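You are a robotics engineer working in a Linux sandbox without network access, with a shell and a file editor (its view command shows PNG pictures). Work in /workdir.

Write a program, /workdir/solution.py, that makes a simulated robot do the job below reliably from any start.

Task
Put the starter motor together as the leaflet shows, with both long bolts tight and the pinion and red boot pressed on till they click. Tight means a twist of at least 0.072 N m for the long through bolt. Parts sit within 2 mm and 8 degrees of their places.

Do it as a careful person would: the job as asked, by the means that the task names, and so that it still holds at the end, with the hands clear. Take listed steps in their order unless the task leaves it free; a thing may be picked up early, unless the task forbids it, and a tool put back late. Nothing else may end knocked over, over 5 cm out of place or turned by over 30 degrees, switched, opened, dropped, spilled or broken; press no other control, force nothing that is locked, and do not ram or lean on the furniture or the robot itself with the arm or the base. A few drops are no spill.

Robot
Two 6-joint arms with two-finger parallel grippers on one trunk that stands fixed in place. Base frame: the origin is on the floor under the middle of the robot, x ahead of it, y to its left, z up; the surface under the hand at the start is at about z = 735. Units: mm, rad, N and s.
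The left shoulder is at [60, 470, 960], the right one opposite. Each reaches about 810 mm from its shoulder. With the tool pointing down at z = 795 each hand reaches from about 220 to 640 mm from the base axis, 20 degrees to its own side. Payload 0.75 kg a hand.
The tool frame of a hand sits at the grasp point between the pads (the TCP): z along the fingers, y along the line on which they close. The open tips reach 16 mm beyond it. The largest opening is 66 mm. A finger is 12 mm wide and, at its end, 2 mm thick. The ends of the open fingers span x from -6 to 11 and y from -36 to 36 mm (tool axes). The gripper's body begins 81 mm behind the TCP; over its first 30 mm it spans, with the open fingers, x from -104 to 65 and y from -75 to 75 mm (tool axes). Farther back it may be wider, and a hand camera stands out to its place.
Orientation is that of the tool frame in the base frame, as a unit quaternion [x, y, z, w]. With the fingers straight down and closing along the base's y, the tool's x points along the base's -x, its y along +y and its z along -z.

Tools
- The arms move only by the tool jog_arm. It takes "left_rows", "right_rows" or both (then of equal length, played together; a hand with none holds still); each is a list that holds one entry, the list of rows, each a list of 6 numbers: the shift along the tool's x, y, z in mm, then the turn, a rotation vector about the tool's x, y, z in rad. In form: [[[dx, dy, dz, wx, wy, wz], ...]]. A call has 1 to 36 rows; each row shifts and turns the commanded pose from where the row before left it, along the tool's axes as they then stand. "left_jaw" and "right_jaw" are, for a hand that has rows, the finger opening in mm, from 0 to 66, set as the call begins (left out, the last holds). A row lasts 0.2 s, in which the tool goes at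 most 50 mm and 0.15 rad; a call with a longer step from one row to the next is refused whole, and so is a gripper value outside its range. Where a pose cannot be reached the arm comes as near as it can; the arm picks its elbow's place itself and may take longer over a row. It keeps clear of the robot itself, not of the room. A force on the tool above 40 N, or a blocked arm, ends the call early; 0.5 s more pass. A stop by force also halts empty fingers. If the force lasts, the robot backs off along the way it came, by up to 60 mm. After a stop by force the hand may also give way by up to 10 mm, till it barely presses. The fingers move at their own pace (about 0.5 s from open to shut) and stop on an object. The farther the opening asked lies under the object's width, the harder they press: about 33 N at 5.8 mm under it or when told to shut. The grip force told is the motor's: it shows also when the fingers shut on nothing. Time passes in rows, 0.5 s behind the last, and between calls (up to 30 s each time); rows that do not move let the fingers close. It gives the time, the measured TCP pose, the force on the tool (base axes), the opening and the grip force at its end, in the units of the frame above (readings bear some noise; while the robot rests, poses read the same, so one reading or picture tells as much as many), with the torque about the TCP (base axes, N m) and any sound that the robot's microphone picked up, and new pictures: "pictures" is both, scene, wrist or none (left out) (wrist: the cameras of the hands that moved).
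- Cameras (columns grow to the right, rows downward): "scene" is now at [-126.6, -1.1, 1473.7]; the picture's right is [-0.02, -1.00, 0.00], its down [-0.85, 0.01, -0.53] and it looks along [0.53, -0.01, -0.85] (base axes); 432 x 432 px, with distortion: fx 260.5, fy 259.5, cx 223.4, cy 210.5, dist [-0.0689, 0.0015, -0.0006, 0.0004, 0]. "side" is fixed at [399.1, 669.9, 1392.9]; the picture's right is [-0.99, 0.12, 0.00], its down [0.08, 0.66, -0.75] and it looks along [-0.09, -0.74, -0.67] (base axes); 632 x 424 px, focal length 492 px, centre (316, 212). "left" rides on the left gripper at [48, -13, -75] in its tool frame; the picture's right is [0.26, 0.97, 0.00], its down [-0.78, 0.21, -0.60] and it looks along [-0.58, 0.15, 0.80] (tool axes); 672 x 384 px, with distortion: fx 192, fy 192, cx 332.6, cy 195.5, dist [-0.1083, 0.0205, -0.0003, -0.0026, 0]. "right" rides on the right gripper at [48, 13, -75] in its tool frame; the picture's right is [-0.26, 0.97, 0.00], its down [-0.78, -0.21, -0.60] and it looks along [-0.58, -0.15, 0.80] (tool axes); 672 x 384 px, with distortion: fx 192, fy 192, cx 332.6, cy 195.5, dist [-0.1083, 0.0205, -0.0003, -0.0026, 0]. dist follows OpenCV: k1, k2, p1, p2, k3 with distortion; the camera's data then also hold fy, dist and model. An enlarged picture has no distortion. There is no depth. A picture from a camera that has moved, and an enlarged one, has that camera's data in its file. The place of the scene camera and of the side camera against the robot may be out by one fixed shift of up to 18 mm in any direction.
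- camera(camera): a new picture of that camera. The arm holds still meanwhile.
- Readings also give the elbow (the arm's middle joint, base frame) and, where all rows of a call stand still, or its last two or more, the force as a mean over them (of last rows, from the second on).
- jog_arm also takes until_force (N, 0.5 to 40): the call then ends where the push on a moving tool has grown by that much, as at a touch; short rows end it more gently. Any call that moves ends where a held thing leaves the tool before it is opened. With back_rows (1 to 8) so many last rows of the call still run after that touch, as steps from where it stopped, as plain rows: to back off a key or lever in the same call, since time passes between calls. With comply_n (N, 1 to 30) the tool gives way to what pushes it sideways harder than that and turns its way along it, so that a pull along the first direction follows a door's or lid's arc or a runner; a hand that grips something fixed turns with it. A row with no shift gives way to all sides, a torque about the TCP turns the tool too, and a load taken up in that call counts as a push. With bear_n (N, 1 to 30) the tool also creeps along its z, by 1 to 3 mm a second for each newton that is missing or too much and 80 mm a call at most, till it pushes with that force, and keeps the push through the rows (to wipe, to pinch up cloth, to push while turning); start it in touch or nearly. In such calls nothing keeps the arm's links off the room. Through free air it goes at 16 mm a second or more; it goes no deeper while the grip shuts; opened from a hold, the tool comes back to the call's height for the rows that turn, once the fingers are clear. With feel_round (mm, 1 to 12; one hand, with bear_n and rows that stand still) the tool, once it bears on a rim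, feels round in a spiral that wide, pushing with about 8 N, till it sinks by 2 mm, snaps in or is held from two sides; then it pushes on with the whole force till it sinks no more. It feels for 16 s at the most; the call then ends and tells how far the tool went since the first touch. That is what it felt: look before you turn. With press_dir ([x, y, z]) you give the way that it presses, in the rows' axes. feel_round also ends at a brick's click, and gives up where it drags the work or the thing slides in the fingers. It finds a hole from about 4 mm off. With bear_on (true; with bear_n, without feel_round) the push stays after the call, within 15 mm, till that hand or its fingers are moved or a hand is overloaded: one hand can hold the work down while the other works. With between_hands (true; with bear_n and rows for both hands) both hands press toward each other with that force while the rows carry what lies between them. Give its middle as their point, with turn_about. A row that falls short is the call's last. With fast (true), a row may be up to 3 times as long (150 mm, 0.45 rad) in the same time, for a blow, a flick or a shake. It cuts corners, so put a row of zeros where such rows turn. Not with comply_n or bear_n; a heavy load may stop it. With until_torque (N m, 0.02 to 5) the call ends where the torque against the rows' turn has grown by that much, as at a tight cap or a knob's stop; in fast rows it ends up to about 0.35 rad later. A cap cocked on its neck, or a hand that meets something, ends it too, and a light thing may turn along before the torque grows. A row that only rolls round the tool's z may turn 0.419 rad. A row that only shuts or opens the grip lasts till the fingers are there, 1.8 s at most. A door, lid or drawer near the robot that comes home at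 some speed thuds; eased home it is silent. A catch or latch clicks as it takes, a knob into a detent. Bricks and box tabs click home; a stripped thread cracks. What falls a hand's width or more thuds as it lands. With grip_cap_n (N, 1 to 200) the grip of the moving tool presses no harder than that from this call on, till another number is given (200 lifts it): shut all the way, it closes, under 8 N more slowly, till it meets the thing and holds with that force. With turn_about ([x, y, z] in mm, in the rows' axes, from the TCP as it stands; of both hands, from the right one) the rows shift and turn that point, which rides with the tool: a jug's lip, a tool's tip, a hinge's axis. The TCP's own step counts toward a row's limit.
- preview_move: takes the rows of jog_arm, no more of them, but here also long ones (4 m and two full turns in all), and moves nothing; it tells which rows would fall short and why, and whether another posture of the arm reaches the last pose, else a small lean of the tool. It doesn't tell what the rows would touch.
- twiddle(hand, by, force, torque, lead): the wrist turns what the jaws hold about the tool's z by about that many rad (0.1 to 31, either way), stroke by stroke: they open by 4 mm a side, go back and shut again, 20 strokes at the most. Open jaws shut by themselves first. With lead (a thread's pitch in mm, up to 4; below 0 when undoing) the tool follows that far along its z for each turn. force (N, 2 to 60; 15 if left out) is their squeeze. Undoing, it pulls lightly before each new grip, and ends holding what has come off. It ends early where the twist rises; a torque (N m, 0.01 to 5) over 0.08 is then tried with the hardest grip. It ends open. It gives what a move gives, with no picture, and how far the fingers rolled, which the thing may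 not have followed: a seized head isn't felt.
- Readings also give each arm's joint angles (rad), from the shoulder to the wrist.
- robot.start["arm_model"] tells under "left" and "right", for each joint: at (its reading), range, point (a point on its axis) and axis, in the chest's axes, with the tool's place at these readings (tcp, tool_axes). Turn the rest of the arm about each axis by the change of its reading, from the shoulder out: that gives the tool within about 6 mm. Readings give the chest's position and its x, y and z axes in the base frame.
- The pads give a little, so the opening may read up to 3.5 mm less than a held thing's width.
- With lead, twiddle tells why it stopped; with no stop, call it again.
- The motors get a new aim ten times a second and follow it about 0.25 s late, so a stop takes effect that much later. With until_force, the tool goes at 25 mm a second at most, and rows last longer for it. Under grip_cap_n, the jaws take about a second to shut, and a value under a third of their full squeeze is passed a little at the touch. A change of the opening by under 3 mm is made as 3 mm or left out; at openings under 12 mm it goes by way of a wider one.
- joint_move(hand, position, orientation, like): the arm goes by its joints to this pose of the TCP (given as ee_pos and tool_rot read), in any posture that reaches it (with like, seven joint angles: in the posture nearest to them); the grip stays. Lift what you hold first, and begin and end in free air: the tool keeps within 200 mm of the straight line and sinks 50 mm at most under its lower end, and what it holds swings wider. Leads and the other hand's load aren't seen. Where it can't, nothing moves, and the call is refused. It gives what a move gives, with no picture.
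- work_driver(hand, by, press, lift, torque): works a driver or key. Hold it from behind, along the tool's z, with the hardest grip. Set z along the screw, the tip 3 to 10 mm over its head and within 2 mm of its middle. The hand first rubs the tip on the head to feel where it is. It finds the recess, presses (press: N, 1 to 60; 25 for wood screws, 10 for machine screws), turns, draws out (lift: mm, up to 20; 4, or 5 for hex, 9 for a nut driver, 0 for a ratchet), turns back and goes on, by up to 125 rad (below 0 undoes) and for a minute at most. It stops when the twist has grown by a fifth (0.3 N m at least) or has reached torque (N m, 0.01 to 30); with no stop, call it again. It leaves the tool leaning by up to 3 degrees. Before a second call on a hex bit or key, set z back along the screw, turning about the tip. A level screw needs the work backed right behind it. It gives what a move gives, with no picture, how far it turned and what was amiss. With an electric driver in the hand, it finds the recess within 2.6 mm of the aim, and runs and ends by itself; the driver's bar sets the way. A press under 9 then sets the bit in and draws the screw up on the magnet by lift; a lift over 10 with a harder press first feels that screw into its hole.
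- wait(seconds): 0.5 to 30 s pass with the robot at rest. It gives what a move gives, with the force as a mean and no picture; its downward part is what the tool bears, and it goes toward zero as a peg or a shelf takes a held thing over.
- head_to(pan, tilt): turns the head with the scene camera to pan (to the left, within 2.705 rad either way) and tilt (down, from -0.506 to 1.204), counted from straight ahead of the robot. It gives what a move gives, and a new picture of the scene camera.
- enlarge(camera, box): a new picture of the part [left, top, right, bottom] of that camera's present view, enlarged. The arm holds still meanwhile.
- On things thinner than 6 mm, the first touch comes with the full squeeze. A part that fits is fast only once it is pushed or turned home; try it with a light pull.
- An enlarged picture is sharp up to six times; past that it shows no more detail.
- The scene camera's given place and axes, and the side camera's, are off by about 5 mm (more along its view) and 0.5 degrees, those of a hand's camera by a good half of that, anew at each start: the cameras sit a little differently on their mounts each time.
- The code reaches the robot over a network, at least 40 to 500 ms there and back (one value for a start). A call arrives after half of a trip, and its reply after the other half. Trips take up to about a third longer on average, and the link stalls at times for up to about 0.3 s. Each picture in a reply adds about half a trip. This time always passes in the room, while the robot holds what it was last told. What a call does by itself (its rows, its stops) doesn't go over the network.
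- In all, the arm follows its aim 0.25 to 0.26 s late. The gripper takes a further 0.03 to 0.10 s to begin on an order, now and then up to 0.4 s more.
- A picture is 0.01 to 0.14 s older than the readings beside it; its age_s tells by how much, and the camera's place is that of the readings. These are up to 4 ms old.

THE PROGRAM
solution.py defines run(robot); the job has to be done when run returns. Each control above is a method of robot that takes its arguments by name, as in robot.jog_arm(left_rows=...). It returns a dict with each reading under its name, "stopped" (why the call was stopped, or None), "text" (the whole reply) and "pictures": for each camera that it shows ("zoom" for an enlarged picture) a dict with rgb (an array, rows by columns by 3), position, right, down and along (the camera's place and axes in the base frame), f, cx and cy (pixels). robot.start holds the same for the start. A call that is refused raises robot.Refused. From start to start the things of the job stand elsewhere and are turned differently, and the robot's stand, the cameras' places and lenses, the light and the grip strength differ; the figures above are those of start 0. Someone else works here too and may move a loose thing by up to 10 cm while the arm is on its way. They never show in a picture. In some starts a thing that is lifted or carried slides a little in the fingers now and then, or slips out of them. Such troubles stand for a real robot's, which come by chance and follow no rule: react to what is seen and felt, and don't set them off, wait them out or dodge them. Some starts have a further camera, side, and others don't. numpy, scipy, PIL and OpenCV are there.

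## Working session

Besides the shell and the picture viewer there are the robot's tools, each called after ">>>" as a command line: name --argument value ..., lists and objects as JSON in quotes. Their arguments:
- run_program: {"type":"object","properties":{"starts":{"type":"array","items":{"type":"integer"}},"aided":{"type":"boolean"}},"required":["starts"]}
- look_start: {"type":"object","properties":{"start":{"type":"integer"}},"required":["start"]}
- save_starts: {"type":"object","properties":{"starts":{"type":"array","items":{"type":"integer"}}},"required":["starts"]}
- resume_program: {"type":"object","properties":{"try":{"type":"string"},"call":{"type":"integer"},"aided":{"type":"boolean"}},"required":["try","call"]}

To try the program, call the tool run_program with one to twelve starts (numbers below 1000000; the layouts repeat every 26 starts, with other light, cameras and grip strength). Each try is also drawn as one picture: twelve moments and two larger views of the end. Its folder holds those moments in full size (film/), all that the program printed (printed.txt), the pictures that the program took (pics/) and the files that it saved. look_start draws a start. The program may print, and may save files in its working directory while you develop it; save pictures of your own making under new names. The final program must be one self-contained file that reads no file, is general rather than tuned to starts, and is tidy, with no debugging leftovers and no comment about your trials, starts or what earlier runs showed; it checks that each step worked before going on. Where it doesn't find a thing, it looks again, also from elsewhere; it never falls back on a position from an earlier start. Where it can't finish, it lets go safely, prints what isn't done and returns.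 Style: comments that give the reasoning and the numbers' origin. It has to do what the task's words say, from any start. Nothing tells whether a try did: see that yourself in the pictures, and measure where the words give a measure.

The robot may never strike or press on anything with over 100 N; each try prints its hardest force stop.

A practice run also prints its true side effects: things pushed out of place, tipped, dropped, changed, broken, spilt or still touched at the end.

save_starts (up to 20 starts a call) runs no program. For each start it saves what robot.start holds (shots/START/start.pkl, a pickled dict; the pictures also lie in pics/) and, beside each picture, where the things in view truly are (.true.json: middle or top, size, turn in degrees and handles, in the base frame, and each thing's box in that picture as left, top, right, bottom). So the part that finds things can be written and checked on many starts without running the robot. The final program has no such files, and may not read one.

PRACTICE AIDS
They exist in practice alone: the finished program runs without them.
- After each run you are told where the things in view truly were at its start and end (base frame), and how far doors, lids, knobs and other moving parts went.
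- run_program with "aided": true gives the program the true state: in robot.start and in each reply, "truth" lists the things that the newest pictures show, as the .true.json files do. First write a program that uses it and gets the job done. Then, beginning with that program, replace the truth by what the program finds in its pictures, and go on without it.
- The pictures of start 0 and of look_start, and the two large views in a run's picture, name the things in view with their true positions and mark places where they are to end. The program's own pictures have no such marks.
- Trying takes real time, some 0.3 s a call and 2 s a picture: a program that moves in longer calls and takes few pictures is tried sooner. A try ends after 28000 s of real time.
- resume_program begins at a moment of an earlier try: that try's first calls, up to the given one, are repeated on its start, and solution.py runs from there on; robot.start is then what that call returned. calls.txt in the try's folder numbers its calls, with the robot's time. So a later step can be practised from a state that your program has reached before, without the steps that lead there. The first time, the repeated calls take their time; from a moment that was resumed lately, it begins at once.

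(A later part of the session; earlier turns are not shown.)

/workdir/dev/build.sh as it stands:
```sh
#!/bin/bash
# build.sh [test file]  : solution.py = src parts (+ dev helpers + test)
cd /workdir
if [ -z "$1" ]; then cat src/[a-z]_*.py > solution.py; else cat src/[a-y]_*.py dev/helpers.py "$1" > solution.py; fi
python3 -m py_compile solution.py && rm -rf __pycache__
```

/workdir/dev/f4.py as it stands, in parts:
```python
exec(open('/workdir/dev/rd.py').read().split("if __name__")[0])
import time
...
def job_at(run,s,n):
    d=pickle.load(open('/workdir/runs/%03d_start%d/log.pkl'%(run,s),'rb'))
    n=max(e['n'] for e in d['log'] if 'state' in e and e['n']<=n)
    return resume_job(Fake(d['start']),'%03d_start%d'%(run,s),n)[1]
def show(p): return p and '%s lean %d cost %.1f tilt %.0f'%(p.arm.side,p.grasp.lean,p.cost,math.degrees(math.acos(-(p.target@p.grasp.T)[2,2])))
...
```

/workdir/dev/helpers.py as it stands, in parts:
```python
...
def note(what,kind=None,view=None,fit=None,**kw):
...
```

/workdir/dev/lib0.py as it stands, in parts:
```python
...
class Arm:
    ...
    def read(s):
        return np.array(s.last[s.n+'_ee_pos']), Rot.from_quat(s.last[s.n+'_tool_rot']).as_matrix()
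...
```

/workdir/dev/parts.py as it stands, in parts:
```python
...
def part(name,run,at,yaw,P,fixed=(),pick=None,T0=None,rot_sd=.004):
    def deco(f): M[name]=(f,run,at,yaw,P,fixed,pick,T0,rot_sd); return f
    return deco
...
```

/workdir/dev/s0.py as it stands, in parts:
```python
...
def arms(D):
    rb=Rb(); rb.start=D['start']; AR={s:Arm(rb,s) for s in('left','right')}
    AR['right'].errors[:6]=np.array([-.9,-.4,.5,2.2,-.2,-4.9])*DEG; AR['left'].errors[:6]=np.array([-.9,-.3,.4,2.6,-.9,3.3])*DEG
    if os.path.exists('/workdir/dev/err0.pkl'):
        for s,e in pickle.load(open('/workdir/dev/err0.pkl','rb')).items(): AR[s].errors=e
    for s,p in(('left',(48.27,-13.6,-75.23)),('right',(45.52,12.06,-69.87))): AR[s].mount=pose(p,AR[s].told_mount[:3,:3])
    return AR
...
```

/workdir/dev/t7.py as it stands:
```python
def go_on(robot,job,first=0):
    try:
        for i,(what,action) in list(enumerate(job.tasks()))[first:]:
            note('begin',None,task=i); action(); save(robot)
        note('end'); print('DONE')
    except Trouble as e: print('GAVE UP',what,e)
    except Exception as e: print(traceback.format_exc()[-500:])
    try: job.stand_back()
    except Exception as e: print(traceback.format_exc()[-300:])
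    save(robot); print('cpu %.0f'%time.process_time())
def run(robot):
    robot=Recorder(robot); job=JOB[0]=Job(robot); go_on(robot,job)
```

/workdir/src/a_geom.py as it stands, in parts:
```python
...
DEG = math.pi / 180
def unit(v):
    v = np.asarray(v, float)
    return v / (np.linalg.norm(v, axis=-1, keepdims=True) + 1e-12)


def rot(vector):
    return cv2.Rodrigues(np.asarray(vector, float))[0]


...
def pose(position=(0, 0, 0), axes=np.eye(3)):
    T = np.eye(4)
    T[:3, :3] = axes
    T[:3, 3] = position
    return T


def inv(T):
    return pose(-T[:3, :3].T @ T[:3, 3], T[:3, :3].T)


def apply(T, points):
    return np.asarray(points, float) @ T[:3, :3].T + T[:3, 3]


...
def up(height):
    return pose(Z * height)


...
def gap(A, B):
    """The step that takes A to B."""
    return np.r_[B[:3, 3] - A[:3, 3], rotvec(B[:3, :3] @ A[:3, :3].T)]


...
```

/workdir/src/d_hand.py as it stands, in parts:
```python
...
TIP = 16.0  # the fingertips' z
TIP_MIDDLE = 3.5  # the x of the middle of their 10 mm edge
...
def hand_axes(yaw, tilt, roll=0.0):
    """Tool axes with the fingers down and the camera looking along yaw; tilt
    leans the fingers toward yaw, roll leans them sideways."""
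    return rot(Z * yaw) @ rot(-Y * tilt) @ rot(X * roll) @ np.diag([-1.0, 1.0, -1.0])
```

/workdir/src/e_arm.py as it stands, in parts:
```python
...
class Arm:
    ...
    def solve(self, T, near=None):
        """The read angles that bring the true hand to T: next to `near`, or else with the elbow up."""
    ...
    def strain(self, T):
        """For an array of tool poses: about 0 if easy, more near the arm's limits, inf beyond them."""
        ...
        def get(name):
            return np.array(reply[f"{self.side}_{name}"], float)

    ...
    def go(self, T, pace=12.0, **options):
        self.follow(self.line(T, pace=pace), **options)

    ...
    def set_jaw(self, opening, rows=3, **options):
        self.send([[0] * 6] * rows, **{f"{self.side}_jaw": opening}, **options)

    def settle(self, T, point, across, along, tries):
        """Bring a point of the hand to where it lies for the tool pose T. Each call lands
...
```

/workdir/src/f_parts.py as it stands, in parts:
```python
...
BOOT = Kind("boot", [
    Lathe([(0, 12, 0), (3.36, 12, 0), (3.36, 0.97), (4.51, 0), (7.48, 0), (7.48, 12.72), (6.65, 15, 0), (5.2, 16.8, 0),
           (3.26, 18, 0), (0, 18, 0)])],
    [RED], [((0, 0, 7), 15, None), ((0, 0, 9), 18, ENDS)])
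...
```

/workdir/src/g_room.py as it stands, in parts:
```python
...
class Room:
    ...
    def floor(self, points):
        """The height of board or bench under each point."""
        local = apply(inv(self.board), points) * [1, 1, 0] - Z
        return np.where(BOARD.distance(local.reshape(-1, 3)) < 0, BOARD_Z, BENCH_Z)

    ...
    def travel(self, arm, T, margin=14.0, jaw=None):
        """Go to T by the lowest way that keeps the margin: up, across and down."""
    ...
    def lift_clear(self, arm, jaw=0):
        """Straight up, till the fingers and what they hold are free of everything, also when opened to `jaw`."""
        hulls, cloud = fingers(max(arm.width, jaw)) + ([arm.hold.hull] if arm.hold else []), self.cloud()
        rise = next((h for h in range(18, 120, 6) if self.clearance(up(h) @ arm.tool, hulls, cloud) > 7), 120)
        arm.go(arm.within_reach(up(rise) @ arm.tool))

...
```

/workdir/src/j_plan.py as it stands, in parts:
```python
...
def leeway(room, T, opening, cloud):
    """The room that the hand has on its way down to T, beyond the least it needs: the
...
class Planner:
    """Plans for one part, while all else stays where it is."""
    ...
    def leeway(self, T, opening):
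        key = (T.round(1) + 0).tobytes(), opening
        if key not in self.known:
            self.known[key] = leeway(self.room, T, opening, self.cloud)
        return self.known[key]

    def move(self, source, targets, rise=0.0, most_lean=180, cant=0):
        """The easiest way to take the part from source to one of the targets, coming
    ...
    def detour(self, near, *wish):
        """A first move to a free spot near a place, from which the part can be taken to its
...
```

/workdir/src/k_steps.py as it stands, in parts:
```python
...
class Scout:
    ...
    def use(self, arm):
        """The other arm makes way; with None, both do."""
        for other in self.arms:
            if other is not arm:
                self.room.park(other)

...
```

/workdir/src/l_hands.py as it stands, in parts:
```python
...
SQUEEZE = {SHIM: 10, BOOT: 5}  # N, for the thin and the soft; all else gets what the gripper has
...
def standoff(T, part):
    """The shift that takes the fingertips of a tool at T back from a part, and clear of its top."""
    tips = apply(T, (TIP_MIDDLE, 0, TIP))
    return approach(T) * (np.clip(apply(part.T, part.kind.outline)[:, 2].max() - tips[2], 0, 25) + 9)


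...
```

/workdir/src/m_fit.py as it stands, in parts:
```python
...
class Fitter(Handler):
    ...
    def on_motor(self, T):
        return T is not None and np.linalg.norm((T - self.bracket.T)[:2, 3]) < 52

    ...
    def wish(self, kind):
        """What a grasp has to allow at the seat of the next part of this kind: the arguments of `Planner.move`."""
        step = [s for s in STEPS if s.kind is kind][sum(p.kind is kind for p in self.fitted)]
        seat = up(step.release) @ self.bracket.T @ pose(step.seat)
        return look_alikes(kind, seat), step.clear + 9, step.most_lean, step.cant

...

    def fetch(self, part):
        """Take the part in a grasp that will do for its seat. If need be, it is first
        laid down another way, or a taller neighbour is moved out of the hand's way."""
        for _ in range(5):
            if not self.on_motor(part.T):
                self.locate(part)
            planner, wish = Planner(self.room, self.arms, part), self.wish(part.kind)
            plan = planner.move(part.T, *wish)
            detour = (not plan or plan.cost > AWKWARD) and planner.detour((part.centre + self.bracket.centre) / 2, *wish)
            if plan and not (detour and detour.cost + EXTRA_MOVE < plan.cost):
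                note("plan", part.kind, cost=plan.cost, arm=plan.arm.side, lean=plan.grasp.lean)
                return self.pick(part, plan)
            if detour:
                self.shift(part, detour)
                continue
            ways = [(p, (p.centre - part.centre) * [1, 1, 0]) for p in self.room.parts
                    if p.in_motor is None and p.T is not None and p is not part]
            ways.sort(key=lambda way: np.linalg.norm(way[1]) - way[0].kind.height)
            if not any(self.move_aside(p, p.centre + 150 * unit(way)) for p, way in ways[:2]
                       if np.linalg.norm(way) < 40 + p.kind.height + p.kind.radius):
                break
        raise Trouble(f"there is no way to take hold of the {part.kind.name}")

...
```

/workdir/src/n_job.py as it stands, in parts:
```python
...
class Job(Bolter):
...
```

```bash
cd /workdir && python3 - <<'E'
def sub(f,a,b):
    s=open(f).read(); assert s.count(a)==1,(f,a[:60],s.count(a)); open(f,'w').write(s.replace(a,b))
sub('src/m_fit.py','''    def fetch(self, part):
        """Take the part in a grasp that will do for its seat. If need be, it is first
        laid down another way, or a taller neighbour is moved out of the hand's way."""
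''','''    def draw_nearer(self, part):
        """Nip a part whichever way a hand can, and set it down a little nearer. Returns whether there was a way."""
        nip = not self.on_motor(part.T) and Planner(self.room, self.arms, part).nip()
        if not nip:
            return False
        arm, T, opening, way = nip
        note("nearer", part.kind, arm=arm.side, way=way)
        self.use(arm)
        self.room.travel(arm, pose(standoff(T, part)) @ T, margin=12, jaw=opening)
        arm.go(T)
        arm.settle(T, Z * TIP, across=1, along=1, tries=5)
        arm.set_jaw(0, rows=6, grip_cap_n=SQUEEZE.get(part.kind, 200))
        # The robot ends the call if the part slips out; it is looked for afterwards in any case.
        with contextlib.suppress(Stopped):
            for shift in (14 * Z, way * [1, 1, 0] + 14 * Z, way + Z):
                arm.go(pose(shift) @ T)
        arm.set_jaw(opening, grip_cap_n=200)
        part.T = pose(way) @ part.T
        self.room.lift_clear(arm)
        return True

    def fetch(self, part):
        """Take the part in a grasp that will do for its seat. If need be, it is first laid down
        another way, a taller neighbour is moved out of the hand's way, or it is drawn nearer."""
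''')
sub('src/m_fit.py','''                       if np.linalg.norm(way) < 40 + p.kind.height + p.kind.radius):
''','''                       if np.linalg.norm(way) < 40 + p.kind.height + p.kind.radius) and not self.draw_nearer(part):
''')
s=open('src/j_plan.py').read()
s+='''
    def nip(self):
        """For a part that no proper grasp reaches: (arm, tool pose with the part between the open
        fingers, their opening, a shift toward the robot that ends on a free spot), or None."""
        centre, cloud, opening = self.part.centre, self.room.cloud(), min(2 * self.kind.size + 12, 66)
        poses = np.array([pose(centre, hand_axes(yaw * DEG, tilt * DEG)) @ pose((-TIP_MIDDLE, 0, -TIP))
                          for yaw in range(0, 360, 6) for tilt in range(0, 58, 3)])
        costs = np.array([arm.strain(poses) + arm.strain(up(30) @ poses) for arm in self.arms])
        for index in np.argsort(costs, axis=None)[:np.isfinite(costs).sum()]:
            arm, T = self.arms[index // len(poses)], poses[index % len(poses)]
            if leeway(self.room, T, opening, cloud) < 1.5:
                continue
            for length, turn in itertools.product((60, 35), (0, 30, -30, 60, -60)):
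                way = rot(Z * turn * DEG) @ unit((arm.shoulder - centre) * [1, 1, 0]) * length
                way[2] = np.diff(self.room.floor(np.array([centre, centre + way])))[0]
                if np.isfinite(arm.strain(pose(way) @ T)) and self.leeway(pose(way) @ T, opening) > 1.5 \\
                        and np.linalg.norm((self.cloud - centre - way)[:, :2], axis=1).min() > self.kind.size + 8:
                    return arm, T, opening, way
        return None
'''
open('src/j_plan.py','w').write(s)
E
dev/build.sh dev/t7.py; cat > /tmp/m.py <<'E'
src=open('/workdir/dev/f4.py').read(); exec(src[:src.rindex("if __name__")])
j=job_at(61,34,1651); part=[p for p in j.room.parts if p.kind is BOOT][0]; t=time.time()
n=Planner(j.room,j.arms,part).nip(); print(n[0].side,n[1][:3,2],n[2:],time.time()-t)
arm,T,op,way=n
for P in (pose(standoff(T,part))@T,T,up(14)@T,pose(way)@up(14)@T): print(arm.solve(P))
part.T=pose(way)@part.T; print(show(Planner(j.room,j.arms,part).move(part.T,*j.wish(BOOT))))
E
python3 /tmp/m.py; free -m; cat dev/env.py; sed -n 1,40p src/k_steps.py
```

```text
left [ 0.47 -0.53 -0.71] (np.float64(30.0), array([-26.25,  53.95,   0.  ])) 0.08903336524963379
[ 0.54  1.14  0.84  0.44  0.48 -0.66]
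[ 0.54  1.18  0.82  0.46  0.46 -0.68]
[ 0.54  1.15  0.84  0.44  0.47 -0.66]
[ 0.48  0.96  1.23  0.84  0.35 -1.12]
None
               total        used        free      shared  buff/cache   available
Mem:            3984         404        3214          13         605        3580
Swap:              0           0           0
"""exec all src parts into this namespace"""
import glob, pickle, sys, os, time
for _f in sorted(glob.glob('/workdir/src/[a-y]_*.py')):
    exec(compile(open(_f).read(), _f, 'exec'))
np.set_printoptions(precision=2,suppress=True,linewidth=170)
def load(run,name='log.pkl'):
    return pickle.load(open(glob.glob(f'/workdir/runs/{run:03d}_*/{name}')[0],'rb'))
def draw(view,bodies,k=2,others=(),pitch=None,crop=None,cols=((0,255,0),(255,0,255),(0,255,255),(255,128,0))):
    im=cv2.resize(view.rgb[...,::-1],None,fx=k,fy=k,interpolation=cv2.INTER_CUBIC)
    allp=[]
    for i,(solids,T) in enumerate(bodies):
        p,t=visible_edges(solids,T,view,pitch or 4/view.scale(T[:3,3]),[b for j,b in enumerate(bodies) if j!=i]+list(others))
        px=(view.project(apply(T,p))+0.5)*k-0.5; allp.append(px)
        for u,v in px: cv2.circle(im,(int(u*16),int(v*16)),10,cols[i%len(cols)],-1,cv2.LINE_AA,4)
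    if crop is not None and len(allp[0]):
        c=(allp[0].min(0)+allp[0].max(0))/2
        return cv2.getRectSubPix(im,crop,(float(int(c[0])),float(int(c[1]))))
    return im
def sheet(ims,cols,out='/tmp/a.png',scale=1):
    h=max(i.shape[0] for i in ims); w=max(i.shape[1] for i in ims); rows=(len(ims)+cols-1)//cols
    M=np.zeros((rows*h,cols*w,3),np.uint8)
    for k,i in enumerate(ims): M[k//cols*h:k//cols*h+i.shape[0],k%cols*w:k%cols*w+i.shape[1]]=i
    if scale!=1: M=cv2.resize(M,None,fx=scale,fy=scale,interpolation=cv2.INTER_AREA)
    cv2.imwrite(out,M)
def label(im,s):
    cv2.putText(im,str(s),(2,13),0,0.45,(0,0,0),3); cv2.putText(im,str(s),(2,13),0,0.45,(0,255,255),1); return im
def loads(run,name='log.pkl'):
    return {int(f.split('start')[1].split('/')[0]):pickle.load(open(f,'rb')) for f in sorted(glob.glob(f'/workdir/runs/{run:03d}_*/{name}'))}
PAL=[(255,0,0),(0,160,0),(0,0,255),(200,0,200),(0,160,200),(90,90,90),(200,160,0),(0,0,0)]
def plot(series,xr,yr,w=330,h=240,title=''):
    im=np.full((h,w,3),255,np.uint8); f=lambda x,y:(int((x-xr[0])/(xr[1]-xr[0])*w),int(h-(y-yr[0])/(yr[1]-yr[0])*h))
    def ticks(r):
        s=10**np.floor(np.log10((r[1]-r[0])/3)); s*=[1,2,5][int(np.searchsorted([2,5],(r[1]-r[0])/3/s,'right'))]; return np.arange(np.ceil(r[0]/s),r[1]/s)*s
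    for x in ticks(xr): cv2.line(im,f(x,yr[0]),f(x,yr[1]),(215,)*3); cv2.putText(im,'%g'%x,(f(x,0)[0],h-3),0,.33,(0,0,0))
    for y in ticks(yr): cv2.line(im,f(xr[0],y),f(xr[1],y),(215,)*3); cv2.putText(im,'%g'%y,(1,f(0,y)[1]),0,.33,(0,0,0))
    for k,s in enumerate(series):
        for x,y in s: cv2.circle(im,f(x,y),2,PAL[k%8],-1)
    cv2.putText(im,title,(30,12),0,.4,(0,0,0)); cv2.rectangle(im,(0,0),(w-1,h-1),(0,0,0)); return im


# ---------------------------------------------------------------------------
# The leaflet's steps
# ---------------------------------------------------------------------------

class Step(NamedTuple):
    kind: Kind
    seat: tuple  # where its foot belongs, in the bracket's frame
    guide: Kind  # the part that it has to get into or over
    mouth: float  # how high over the seat it gets to the first tight place
    clear: float  # how high over the seat it is clear of all the rest
    inside: float  # below this height it is past the last tight place, and may be let go
    most_lean: float = 48
    cant: float = 0  # degrees; the ring is tipped up so that the finger inside it passes the armature

    @property
    def release(self):
        """A height at which the hand must have room to let go."""
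        return self.mouth + 2 if self.cant else min(self.inside - 0.7, 4)


STEPS = [
    Step(BEARING, (0, 0, 8.1), BRACKET, 4.3, 16, 3.0),
    Step(HOLDER, (0, 0, 12.8), BRACKET, 6.2, 12, 4.2),
    Step(BRUSH, (0, BOX, 15.0), HOLDER, 7, 10, 4.8, most_lean=54),
    Step(BRUSH, (0, -BOX, 15.0), HOLDER, 7, 14, 4.8, most_lean=54),
    Step(ARMATURE, (0, 0, 2.5), BRACKET, 12.6, 26, 3.0),
    Step(RING, (0, 0, 10.4), BRACKET, 8.2, 94, 4.8, most_lean=30, cant=22),
    Step(HOUSING, (0, 0, 13.7), ARMATURE, 34.3, 91, 2.2),
    Step(SHIM, (0, 0, 67), ARMATURE, 35.3, 38, 6.0),
    Step(COVER, (0, 0, 65.2), ARMATURE, 37.1, 40, 2.5),
    Step(BOLT, (0, EAR, 10), COVER, 65.1, 68, 3.0),
    Step(BOLT, (0, -EAR, 10), COVER, 65.1, 70, 3.0),
    Step(PINION, (0, 0, 90), ARMATURE, 12.3, 14, 9.0),
    Step(BOOT, (STUD, 0, 10.1), BRACKET, 12.4, 14, 9.0, most_lean=30)]
# The large and the plain are looked for first, so that the small are not mistaken for bits of them.
SEARCH_ORDER = [BRACKET, COVER, HOUSING, ARMATURE, BOOT, RING, HOLDER, BEARING, SHIM, BOLT, PINION, BRUSH]
SEEN = 0.38  # a part is there if this share of its edges is; true fits give 0.45 to 0.7
```

```bash
cd /workdir && python3 - <<'E'
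s=open('src/j_plan.py').read()
s=s[:s.index('    def nip(self):')]+'''    def nip(self):
        """For a part that no proper grasp reaches: an arm, the opening, a tool pose with the
        part between the fingers, and one over a free spot nearer the robot; or None."""
        centre, cloud, opening = self.part.centre, self.room.cloud(), min(2 * self.kind.size + 12, 66)

        def over(place, yaw, tilt):
            return pose(place, hand_axes(yaw * DEG, tilt * DEG)) @ pose((-TIP_MIDDLE, 0, -TIP))

        turns = list(itertools.product(range(0, 360, 6), range(0, 58, 3)))
        poses = np.array([over(centre, *turn) for turn in turns])
        costs = np.array([arm.strain(poses) + arm.strain(up(30) @ poses) for arm in self.arms]).ravel()
        for index in np.argsort(costs)[:np.isfinite(costs).sum()]:
            arm, (yaw, tilt) = self.arms[index // len(turns)], turns[index % len(turns)]
            if leeway(self.room, over(centre, yaw, tilt), opening, cloud) < 1.5:
                continue
            for length, aside in itertools.product((60, 35), (0, 30, -30, 60, -60)):
                spot = centre - rot(Z * aside * DEG) @ X * length
                spot[2] += np.diff(self.room.floor(np.array([centre, spot])))[0] + 1
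                # The hand rights itself on the way, or its wrist would come straight.
                end = over(spot, yaw, max(tilt - length / 5, 0))
                if np.isfinite(arm.strain(end)) and self.leeway(end, opening) > 1.5 \\
                        and np.linalg.norm((self.cloud - spot)[:, :2], axis=1).min() > self.kind.size + 8:
                    return arm, opening, over(centre, yaw, tilt), end
        return None
'''
open('src/j_plan.py','w').write(s)
def sub(f,a,b):
    s=open(f).read(); assert s.count(a)==1,(f,a[:60],s.count(a)); open(f,'w').write(s.replace(a,b))
sub('src/m_fit.py','''        arm, T, opening, way = nip
        note("nearer", part.kind, arm=arm.side, way=way)
''','''        arm, opening, T, end = nip
        note("nearer", part.kind, arm=arm.side, way=gap(T, end))
''')
sub('src/m_fit.py','''            for shift in (14 * Z, way * [1, 1, 0] + 14 * Z, way + Z):
                arm.go(pose(shift) @ T)
        arm.set_jaw(opening, grip_cap_n=200)
        part.T = pose(way) @ part.T
''','''            for P in (up(14) @ T, up(14) @ end, end):
                arm.go(P)
        arm.set_jaw(opening, grip_cap_n=200)
        part.T = pose(apply(end @ inv(T), part.centre) - part.centre) @ part.T
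''')
E
dev/build.sh dev/t7.py; cat > /tmp/m.py <<'E'
src=open('/workdir/dev/f4.py').read(); exec(src[:src.rindex("if __name__")])
j=job_at(61,34,1651); part=[p for p in j.room.parts if p.kind is BOOT][0]; t=time.time()
arm,op,T,end=Planner(j.room,j.arms,part).nip(); print(arm.side,gap(T,end),time.time()-t)
for P in (pose(standoff(T,part))@T,T,up(14)@T,up(14)@end): print(arm.solve(P))
part.T=pose(apply(end @ inv(T), part.centre) - part.centre)@part.T; print(part.centre,show(Planner(j.room,j.arms,part).move(part.T,*j.wish(BOOT))),show(Planner(j.room,j.arms,part).detour(part.centre,*j.wish(BOOT))))
E
python3 /tmp/m.py; sed -n '/^class Survey/,/^def recognise/p' src/i_find.py; head -12 src/i_find.py
```

```text
left [-57.95  -2.27   2.54   0.16   0.14   0.  ] 0.10226798057556152
[ 0.54  1.14  0.84  0.44  0.48 -0.66]
[ 0.54  1.18  0.82  0.46  0.46 -0.68]
[ 0.54  1.15  0.84  0.44  0.47 -0.66]
[ 0.62  1.01  1.01  0.17  0.6  -0.37]
[601.69  82.96 744.77] None left lean 42 cost 27.4 tilt 42
class Survey:
    """A joined view, read in colour."""

    def __init__(self, view):
        self.view = view
        self.tints = tints(view.rgb)
        # The board is the one large thing of a warm, pale colour; it sets the white balance.
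        warm = (np.abs(self.tints[..., 0] - 0.17) < 0.15) & (np.abs(self.tints[..., 1] - 0.28) < 0.17) & view.covered
        self.tints -= np.median(self.tints[largest_patch(warm, 12)], axis=0)
        self.wood = largest_patch(self.likeness([WOOD]) > 0.3, 12)
        white = self.likeness([PAPER]) > 0.2
        self.paper = white & largest_patch(grown(white, 3), 10) & ~grown(self.wood, 3)
        self.strange = (self.likeness([WOOD, BENCH]) < 0.02) & view.covered & ~self.paper
        self.taken = ~view.covered

    def likeness(self, paints):
        return np.max([np.exp(-0.5 * (((self.tints - np.float32(p[:3])) / np.float32([p[3], p[3], p[4]])) ** 2).sum(2))
                       for p in paints], axis=0)

    def places(self, mask, z):
        """Where the lines of sight through these pixels reach the height z."""
        return self.view.at_height(np.argwhere(mask)[:, ::-1], z)

    def take(self, body, margin):
        self.taken |= grown(self.view.mask(body), margin * MAP_SCALE)

    def board(self, known=None):
        """The board's pose, from its outline and its fixtures."""
        T = known
        if T is None:
            corners = cv2.boxPoints(cv2.minAreaRect(self.places(self.wood, BOARD_Z)[:, :2].astype(np.float32)))
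            # The robot's base may hide the near side: go by the far one.
            left, right = sorted(sorted(corners, key=lambda c: c[0])[2:], key=lambda c: -c[1])
            T = pose([*(left + right) / 2, BOARD_Z]) @ spin(math.atan2(*((right - left) * [1, -1]))) @ pose(-145 * X)
        solids = [BOARD] + FIXTURES
        T, _ = slide_to_edges(solids, T, self.view, 15)
        return fit_edges(solids, T, [self.view], [20, 20, 15, 0.004, 0.004, 0.05], [([PLATFORM], np.eye(4))], 12)

    def leaflet(self):
        """The pose of the leaflet's foot: the straight line at which white begins most sharply."""
        points = self.places(self.paper, BENCH_Z)[::3]
        best = 0.25 * 420 * 4 * MAP_SCALE ** 2 / 3, None  # at least a quarter of its width has to show
        for yaw in np.arange(-40, 40, 0.5) * DEG if len(points) else ():
            depth, across, _ = (points @ rot(Z * yaw)).T
            step = np.convolve(np.bincount(depth.clip(0).astype(int)), [1] * 4 + [-1] * 4)[3:]
            if step.max() > best[0]:
                foot = across[np.abs(depth - step.argmax()) < 12]
                best = step.max(), spin(yaw) @ pose([step.argmax(), np.percentile(foot, [2, 98]).mean(), BENCH_Z])
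        return best[1]

    def peaks(self, kind, room):
        """The pixels round which there is the most of this kind's first colour, on nothing too bulky to be it."""
        bulky = opened(self.strange & ~self.taken, (1.2 * kind.radius + 4) * MAP_SCALE)
        likeness = self.likeness(kind.paints[:1]) * ~self.taken * ~grown(bulky, 3)
        likeness = cv2.resize(likeness, None, fx=1 / 3, fy=1 / 3, interpolation=cv2.INTER_AREA)
        sigma = 0.75 * kind.radius * MAP_SCALE / 3
        blobs = cv2.GaussianBlur(likeness, (0, 0), sigma) - cv2.GaussianBlur(likeness, (0, 0), 2 * sigma)
        found = np.argwhere((blobs == cv2.dilate(blobs, np.ones((7, 7)))) & (blobs > 0.01))
        pixels = found[np.argsort(-blobs[tuple(found.T)]), ::-1] * 3 + 1
        # The leaflet shows the same parts.
        points = self.view.at_height(pixels, BOARD_Z + 0.6 * kind.height)
        return pixels[np.min([wall.distance(points) for wall in room.walls], axis=0) > 0][:8]

    def candidates(self, kind, room):
        """Poses at which this kind may lie, with their scores, the best first."""
        view, fixtures, spread = self.view, [(FIXTURES, room.board)], [8, 8, 0.5, 0.1, 0.1, 0.2]
        likeness, found = self.likeness(kind.paints) * ~self.taken, []

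        def rate(T, share, favour):
            inside = view.mask((kind.solids, T), fixtures)
            if (inside & ~self.taken).sum() > 0.3 * inside.sum():
                rim = grown(inside, 6) & ~grown(inside, 3)
                plain = 1 - 0.7 * (self.strange & ~self.taken)[rim].mean()
                found.append((favour * (share - CHANCE) * plain * math.sqrt(likeness[inside].mean()), share, T))

        # One view can't tell a thing on its rest from one lying flat behind it: the rest goes first.
        for foot in RESTS.get(kind, ()):
            guesses = [room.board @ pose(foot) @ R for R in standing_poses(kind)]
            rate(*match(kind.solids, guesses, view, 4, spread, fixtures, 1, 4)[:2], 1.3)
        for pixel in self.peaks(kind, room):
            fit = match(kind.solids, room.lies(kind, view, pixel), view, 4 + 0.3 * kind.size, spread, fixtures, 3, 5.5)
            rate(room.lay(kind, pose(axes=fit.T[:3, :3]), view, view.project(apply(fit.T, kind.middle))), fit.share, 1)
        return sorted(found, key=lambda f: -f[0])

    def clutter(self):
        """Points that stand for whatever else lies about. One view gives no height, so each
        thing is taken to be as high as it is wide, anywhere along the line of sight."""
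        strange = self.strange & ~self.taken
        depth = cv2.distanceTransform(strange.astype(np.uint8), cv2.DIST_L2, 3) / MAP_SCALE
        height = 1.7 * cv2.dilate(np.minimum(depth, 25), np.ones((31, 31))) * grown(depth > 4, 4 * MAP_SCALE)
        sparse = np.zeros_like(strange)
        sparse[::8, ::8] = True
        return np.vstack([self.places(sparse & (height > h), BOARD_Z + h) for h in range(0, 45, 6)])


def recognise(kind, T, view, room, others, doubt):


# ---------------------------------------------------------------------------
# Finding things: colour proposes places, the models' edges decide
# ---------------------------------------------------------------------------

# The stretch of bench that the arms can work on (x, y), and the pixels per mm of its map.
MAP_NEAR, MAP_FAR, MAP_SIDE, MAP_SCALE = 200.0, 720.0, 500.0, 1.5


def overview(robot, camera, whole):
    """Enlargements of all that a camera shows of the bench, joined into one view that looks
```

```bash
cd /workdir && cat > /tmp/mem2.py <<'E'
import tracemalloc,functools
src=open('/tmp/mem.py').read(); a,b=src.split("j=Job(F())")
exec(a)
peaks={}
def wrapf(o,n):
    f=o[n] if isinstance(o,dict) else getattr(o,n)
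    def g(*a,**k):
        c=tracemalloc.get_traced_memory()[0]; tracemalloc.reset_peak(); r=f(*a,**k); peaks[n]=max(peaks.get(n,0),(tracemalloc.get_traced_memory()[1]-c)>>20); return r
    (o.__setitem__(n,g) if isinstance(o,dict) else setattr(o,n,g))
for n in ('join','best_shift','visible_edges','nearest_edges'): wrapf(globals(),n)
for n in ('__init__','leaflet','peaks','clutter','take'): wrapf(Survey,n)
wrapf(View,'mask')
tracemalloc.start()
exec("j=Job(F())"+b); print(peaks)
E
python3 /tmp/mem2.py; sed -n '/    def mask/,/^def edge_pixels/p' src/c_view.py
```

```text
import 98 98
load 149 149
survey 475 156
{'join': 46, '__init__': 49, 'visible_edges': 0, 'best_shift': 100, 'nearest_edges': 98, 'leaflet': 7, 'peaks': 27, 'mask': 258, 'take': 258, 'clutter': 16}
    def mask(self, body, others=()):
        """The pixels that show this body."""
        solids, T = body
        corners = self.project(apply(T, np.vstack([solid.bounds for solid in solids])))
        low, high = (np.clip(c, 0, [self.width, self.height]).astype(int) for c in (corners.min(0), corners.max(0) + 1))
        pixels = np.stack(np.meshgrid(*map(np.arange, low, high)), -1).reshape(-1, 2)
        rays = self.rays(pixels)
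        seen = pixels[depth_along([body], self.eye, rays) < depth_along(others, self.eye, rays)]
        mask = np.zeros((self.height, self.width), bool)
        mask[seen[:, 1], seen[:, 0]] = True
        return mask

    def shows(self, points, margin=0):
        u, v = np.moveaxis(self.project(points), -1, 0)
        ahead = (np.asarray(points, float) - self.eye) @ self.T[:3, 2] > 5
        return ahead & (u >= margin) & (v >= margin) & (u < self.width - 1 - margin) & (v < self.height - 1 - margin)

    def scale(self, point):
        """Pixels per mm at a point."""
        return self.f[0] / max((point - self.eye) @ self.T[:3, 2], 5.0)

    def slopes(self, blur):
        """The colour gradient as a tensor (xx, xy, yy). It is taken against the level midway between
        an edge's two sides, so that neither its size nor its place depends on the light. Colour
        counts double, since shading and wood grain change brightness more than hue."""
        if blur not in self._slopes:
            image, window = cv2.GaussianBlur(self.rgb.astype(np.float32), (0, 0), blur), np.ones((int(8 * blur) + 1,) * 2)
            level = cv2.blur((cv2.dilate(image, window) + cv2.erode(image, window)) / 2 + 25, (3, 3))
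            gx, gy = (cv2.Scharr(image, cv2.CV_32F, *d) * (blur / 32) / level for d in ((1, 0), (0, 1)))
            gx, gy = (2 * g - g.mean(2, keepdims=True) for g in (gx, gy))
            self._slopes[blur] = np.dstack([(gx * gx).mean(2), (gx * gy).mean(2), (gy * gy).mean(2)])
        return self._slopes[blur]

    def strength(self, pixels, normals, blur):
        """How much the picture changes across edges with these normals, less
        what it changes along them. pixels: (edges, trials, 2)."""
        pixels = pixels.astype(np.float32)
        t = cv2.remap(self.slopes(blur), pixels[..., 0], pixels[..., 1], cv2.INTER_LINEAR)
        nx, ny = normals[:, :1].astype(np.float32), normals[:, 1:].astype(np.float32)
        across = t[..., 0] * nx * nx + 2 * t[..., 1] * nx * ny + t[..., 2] * ny * ny
        along = t[..., 0] + t[..., 2] - across
        return np.sqrt(np.maximum(across - 4 * along, 0))


# A step of some 7 % in brightness gives this strength; grain stays well under it.
EDGE_LEVEL = 0.025
# A model laid on the wrong thing finds about this share of its edges.
CHANCE = 0.2


def edge_pixels(view, T, points, tangents):
```

```bash
cd /workdir && (nohup dev/mon.sh > /tmp/mon.txt 2>&1 &) ; sleep 2; cat /tmp/mon.txt
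```

```text
16:44:59 347 3636 n=1 0.62
```

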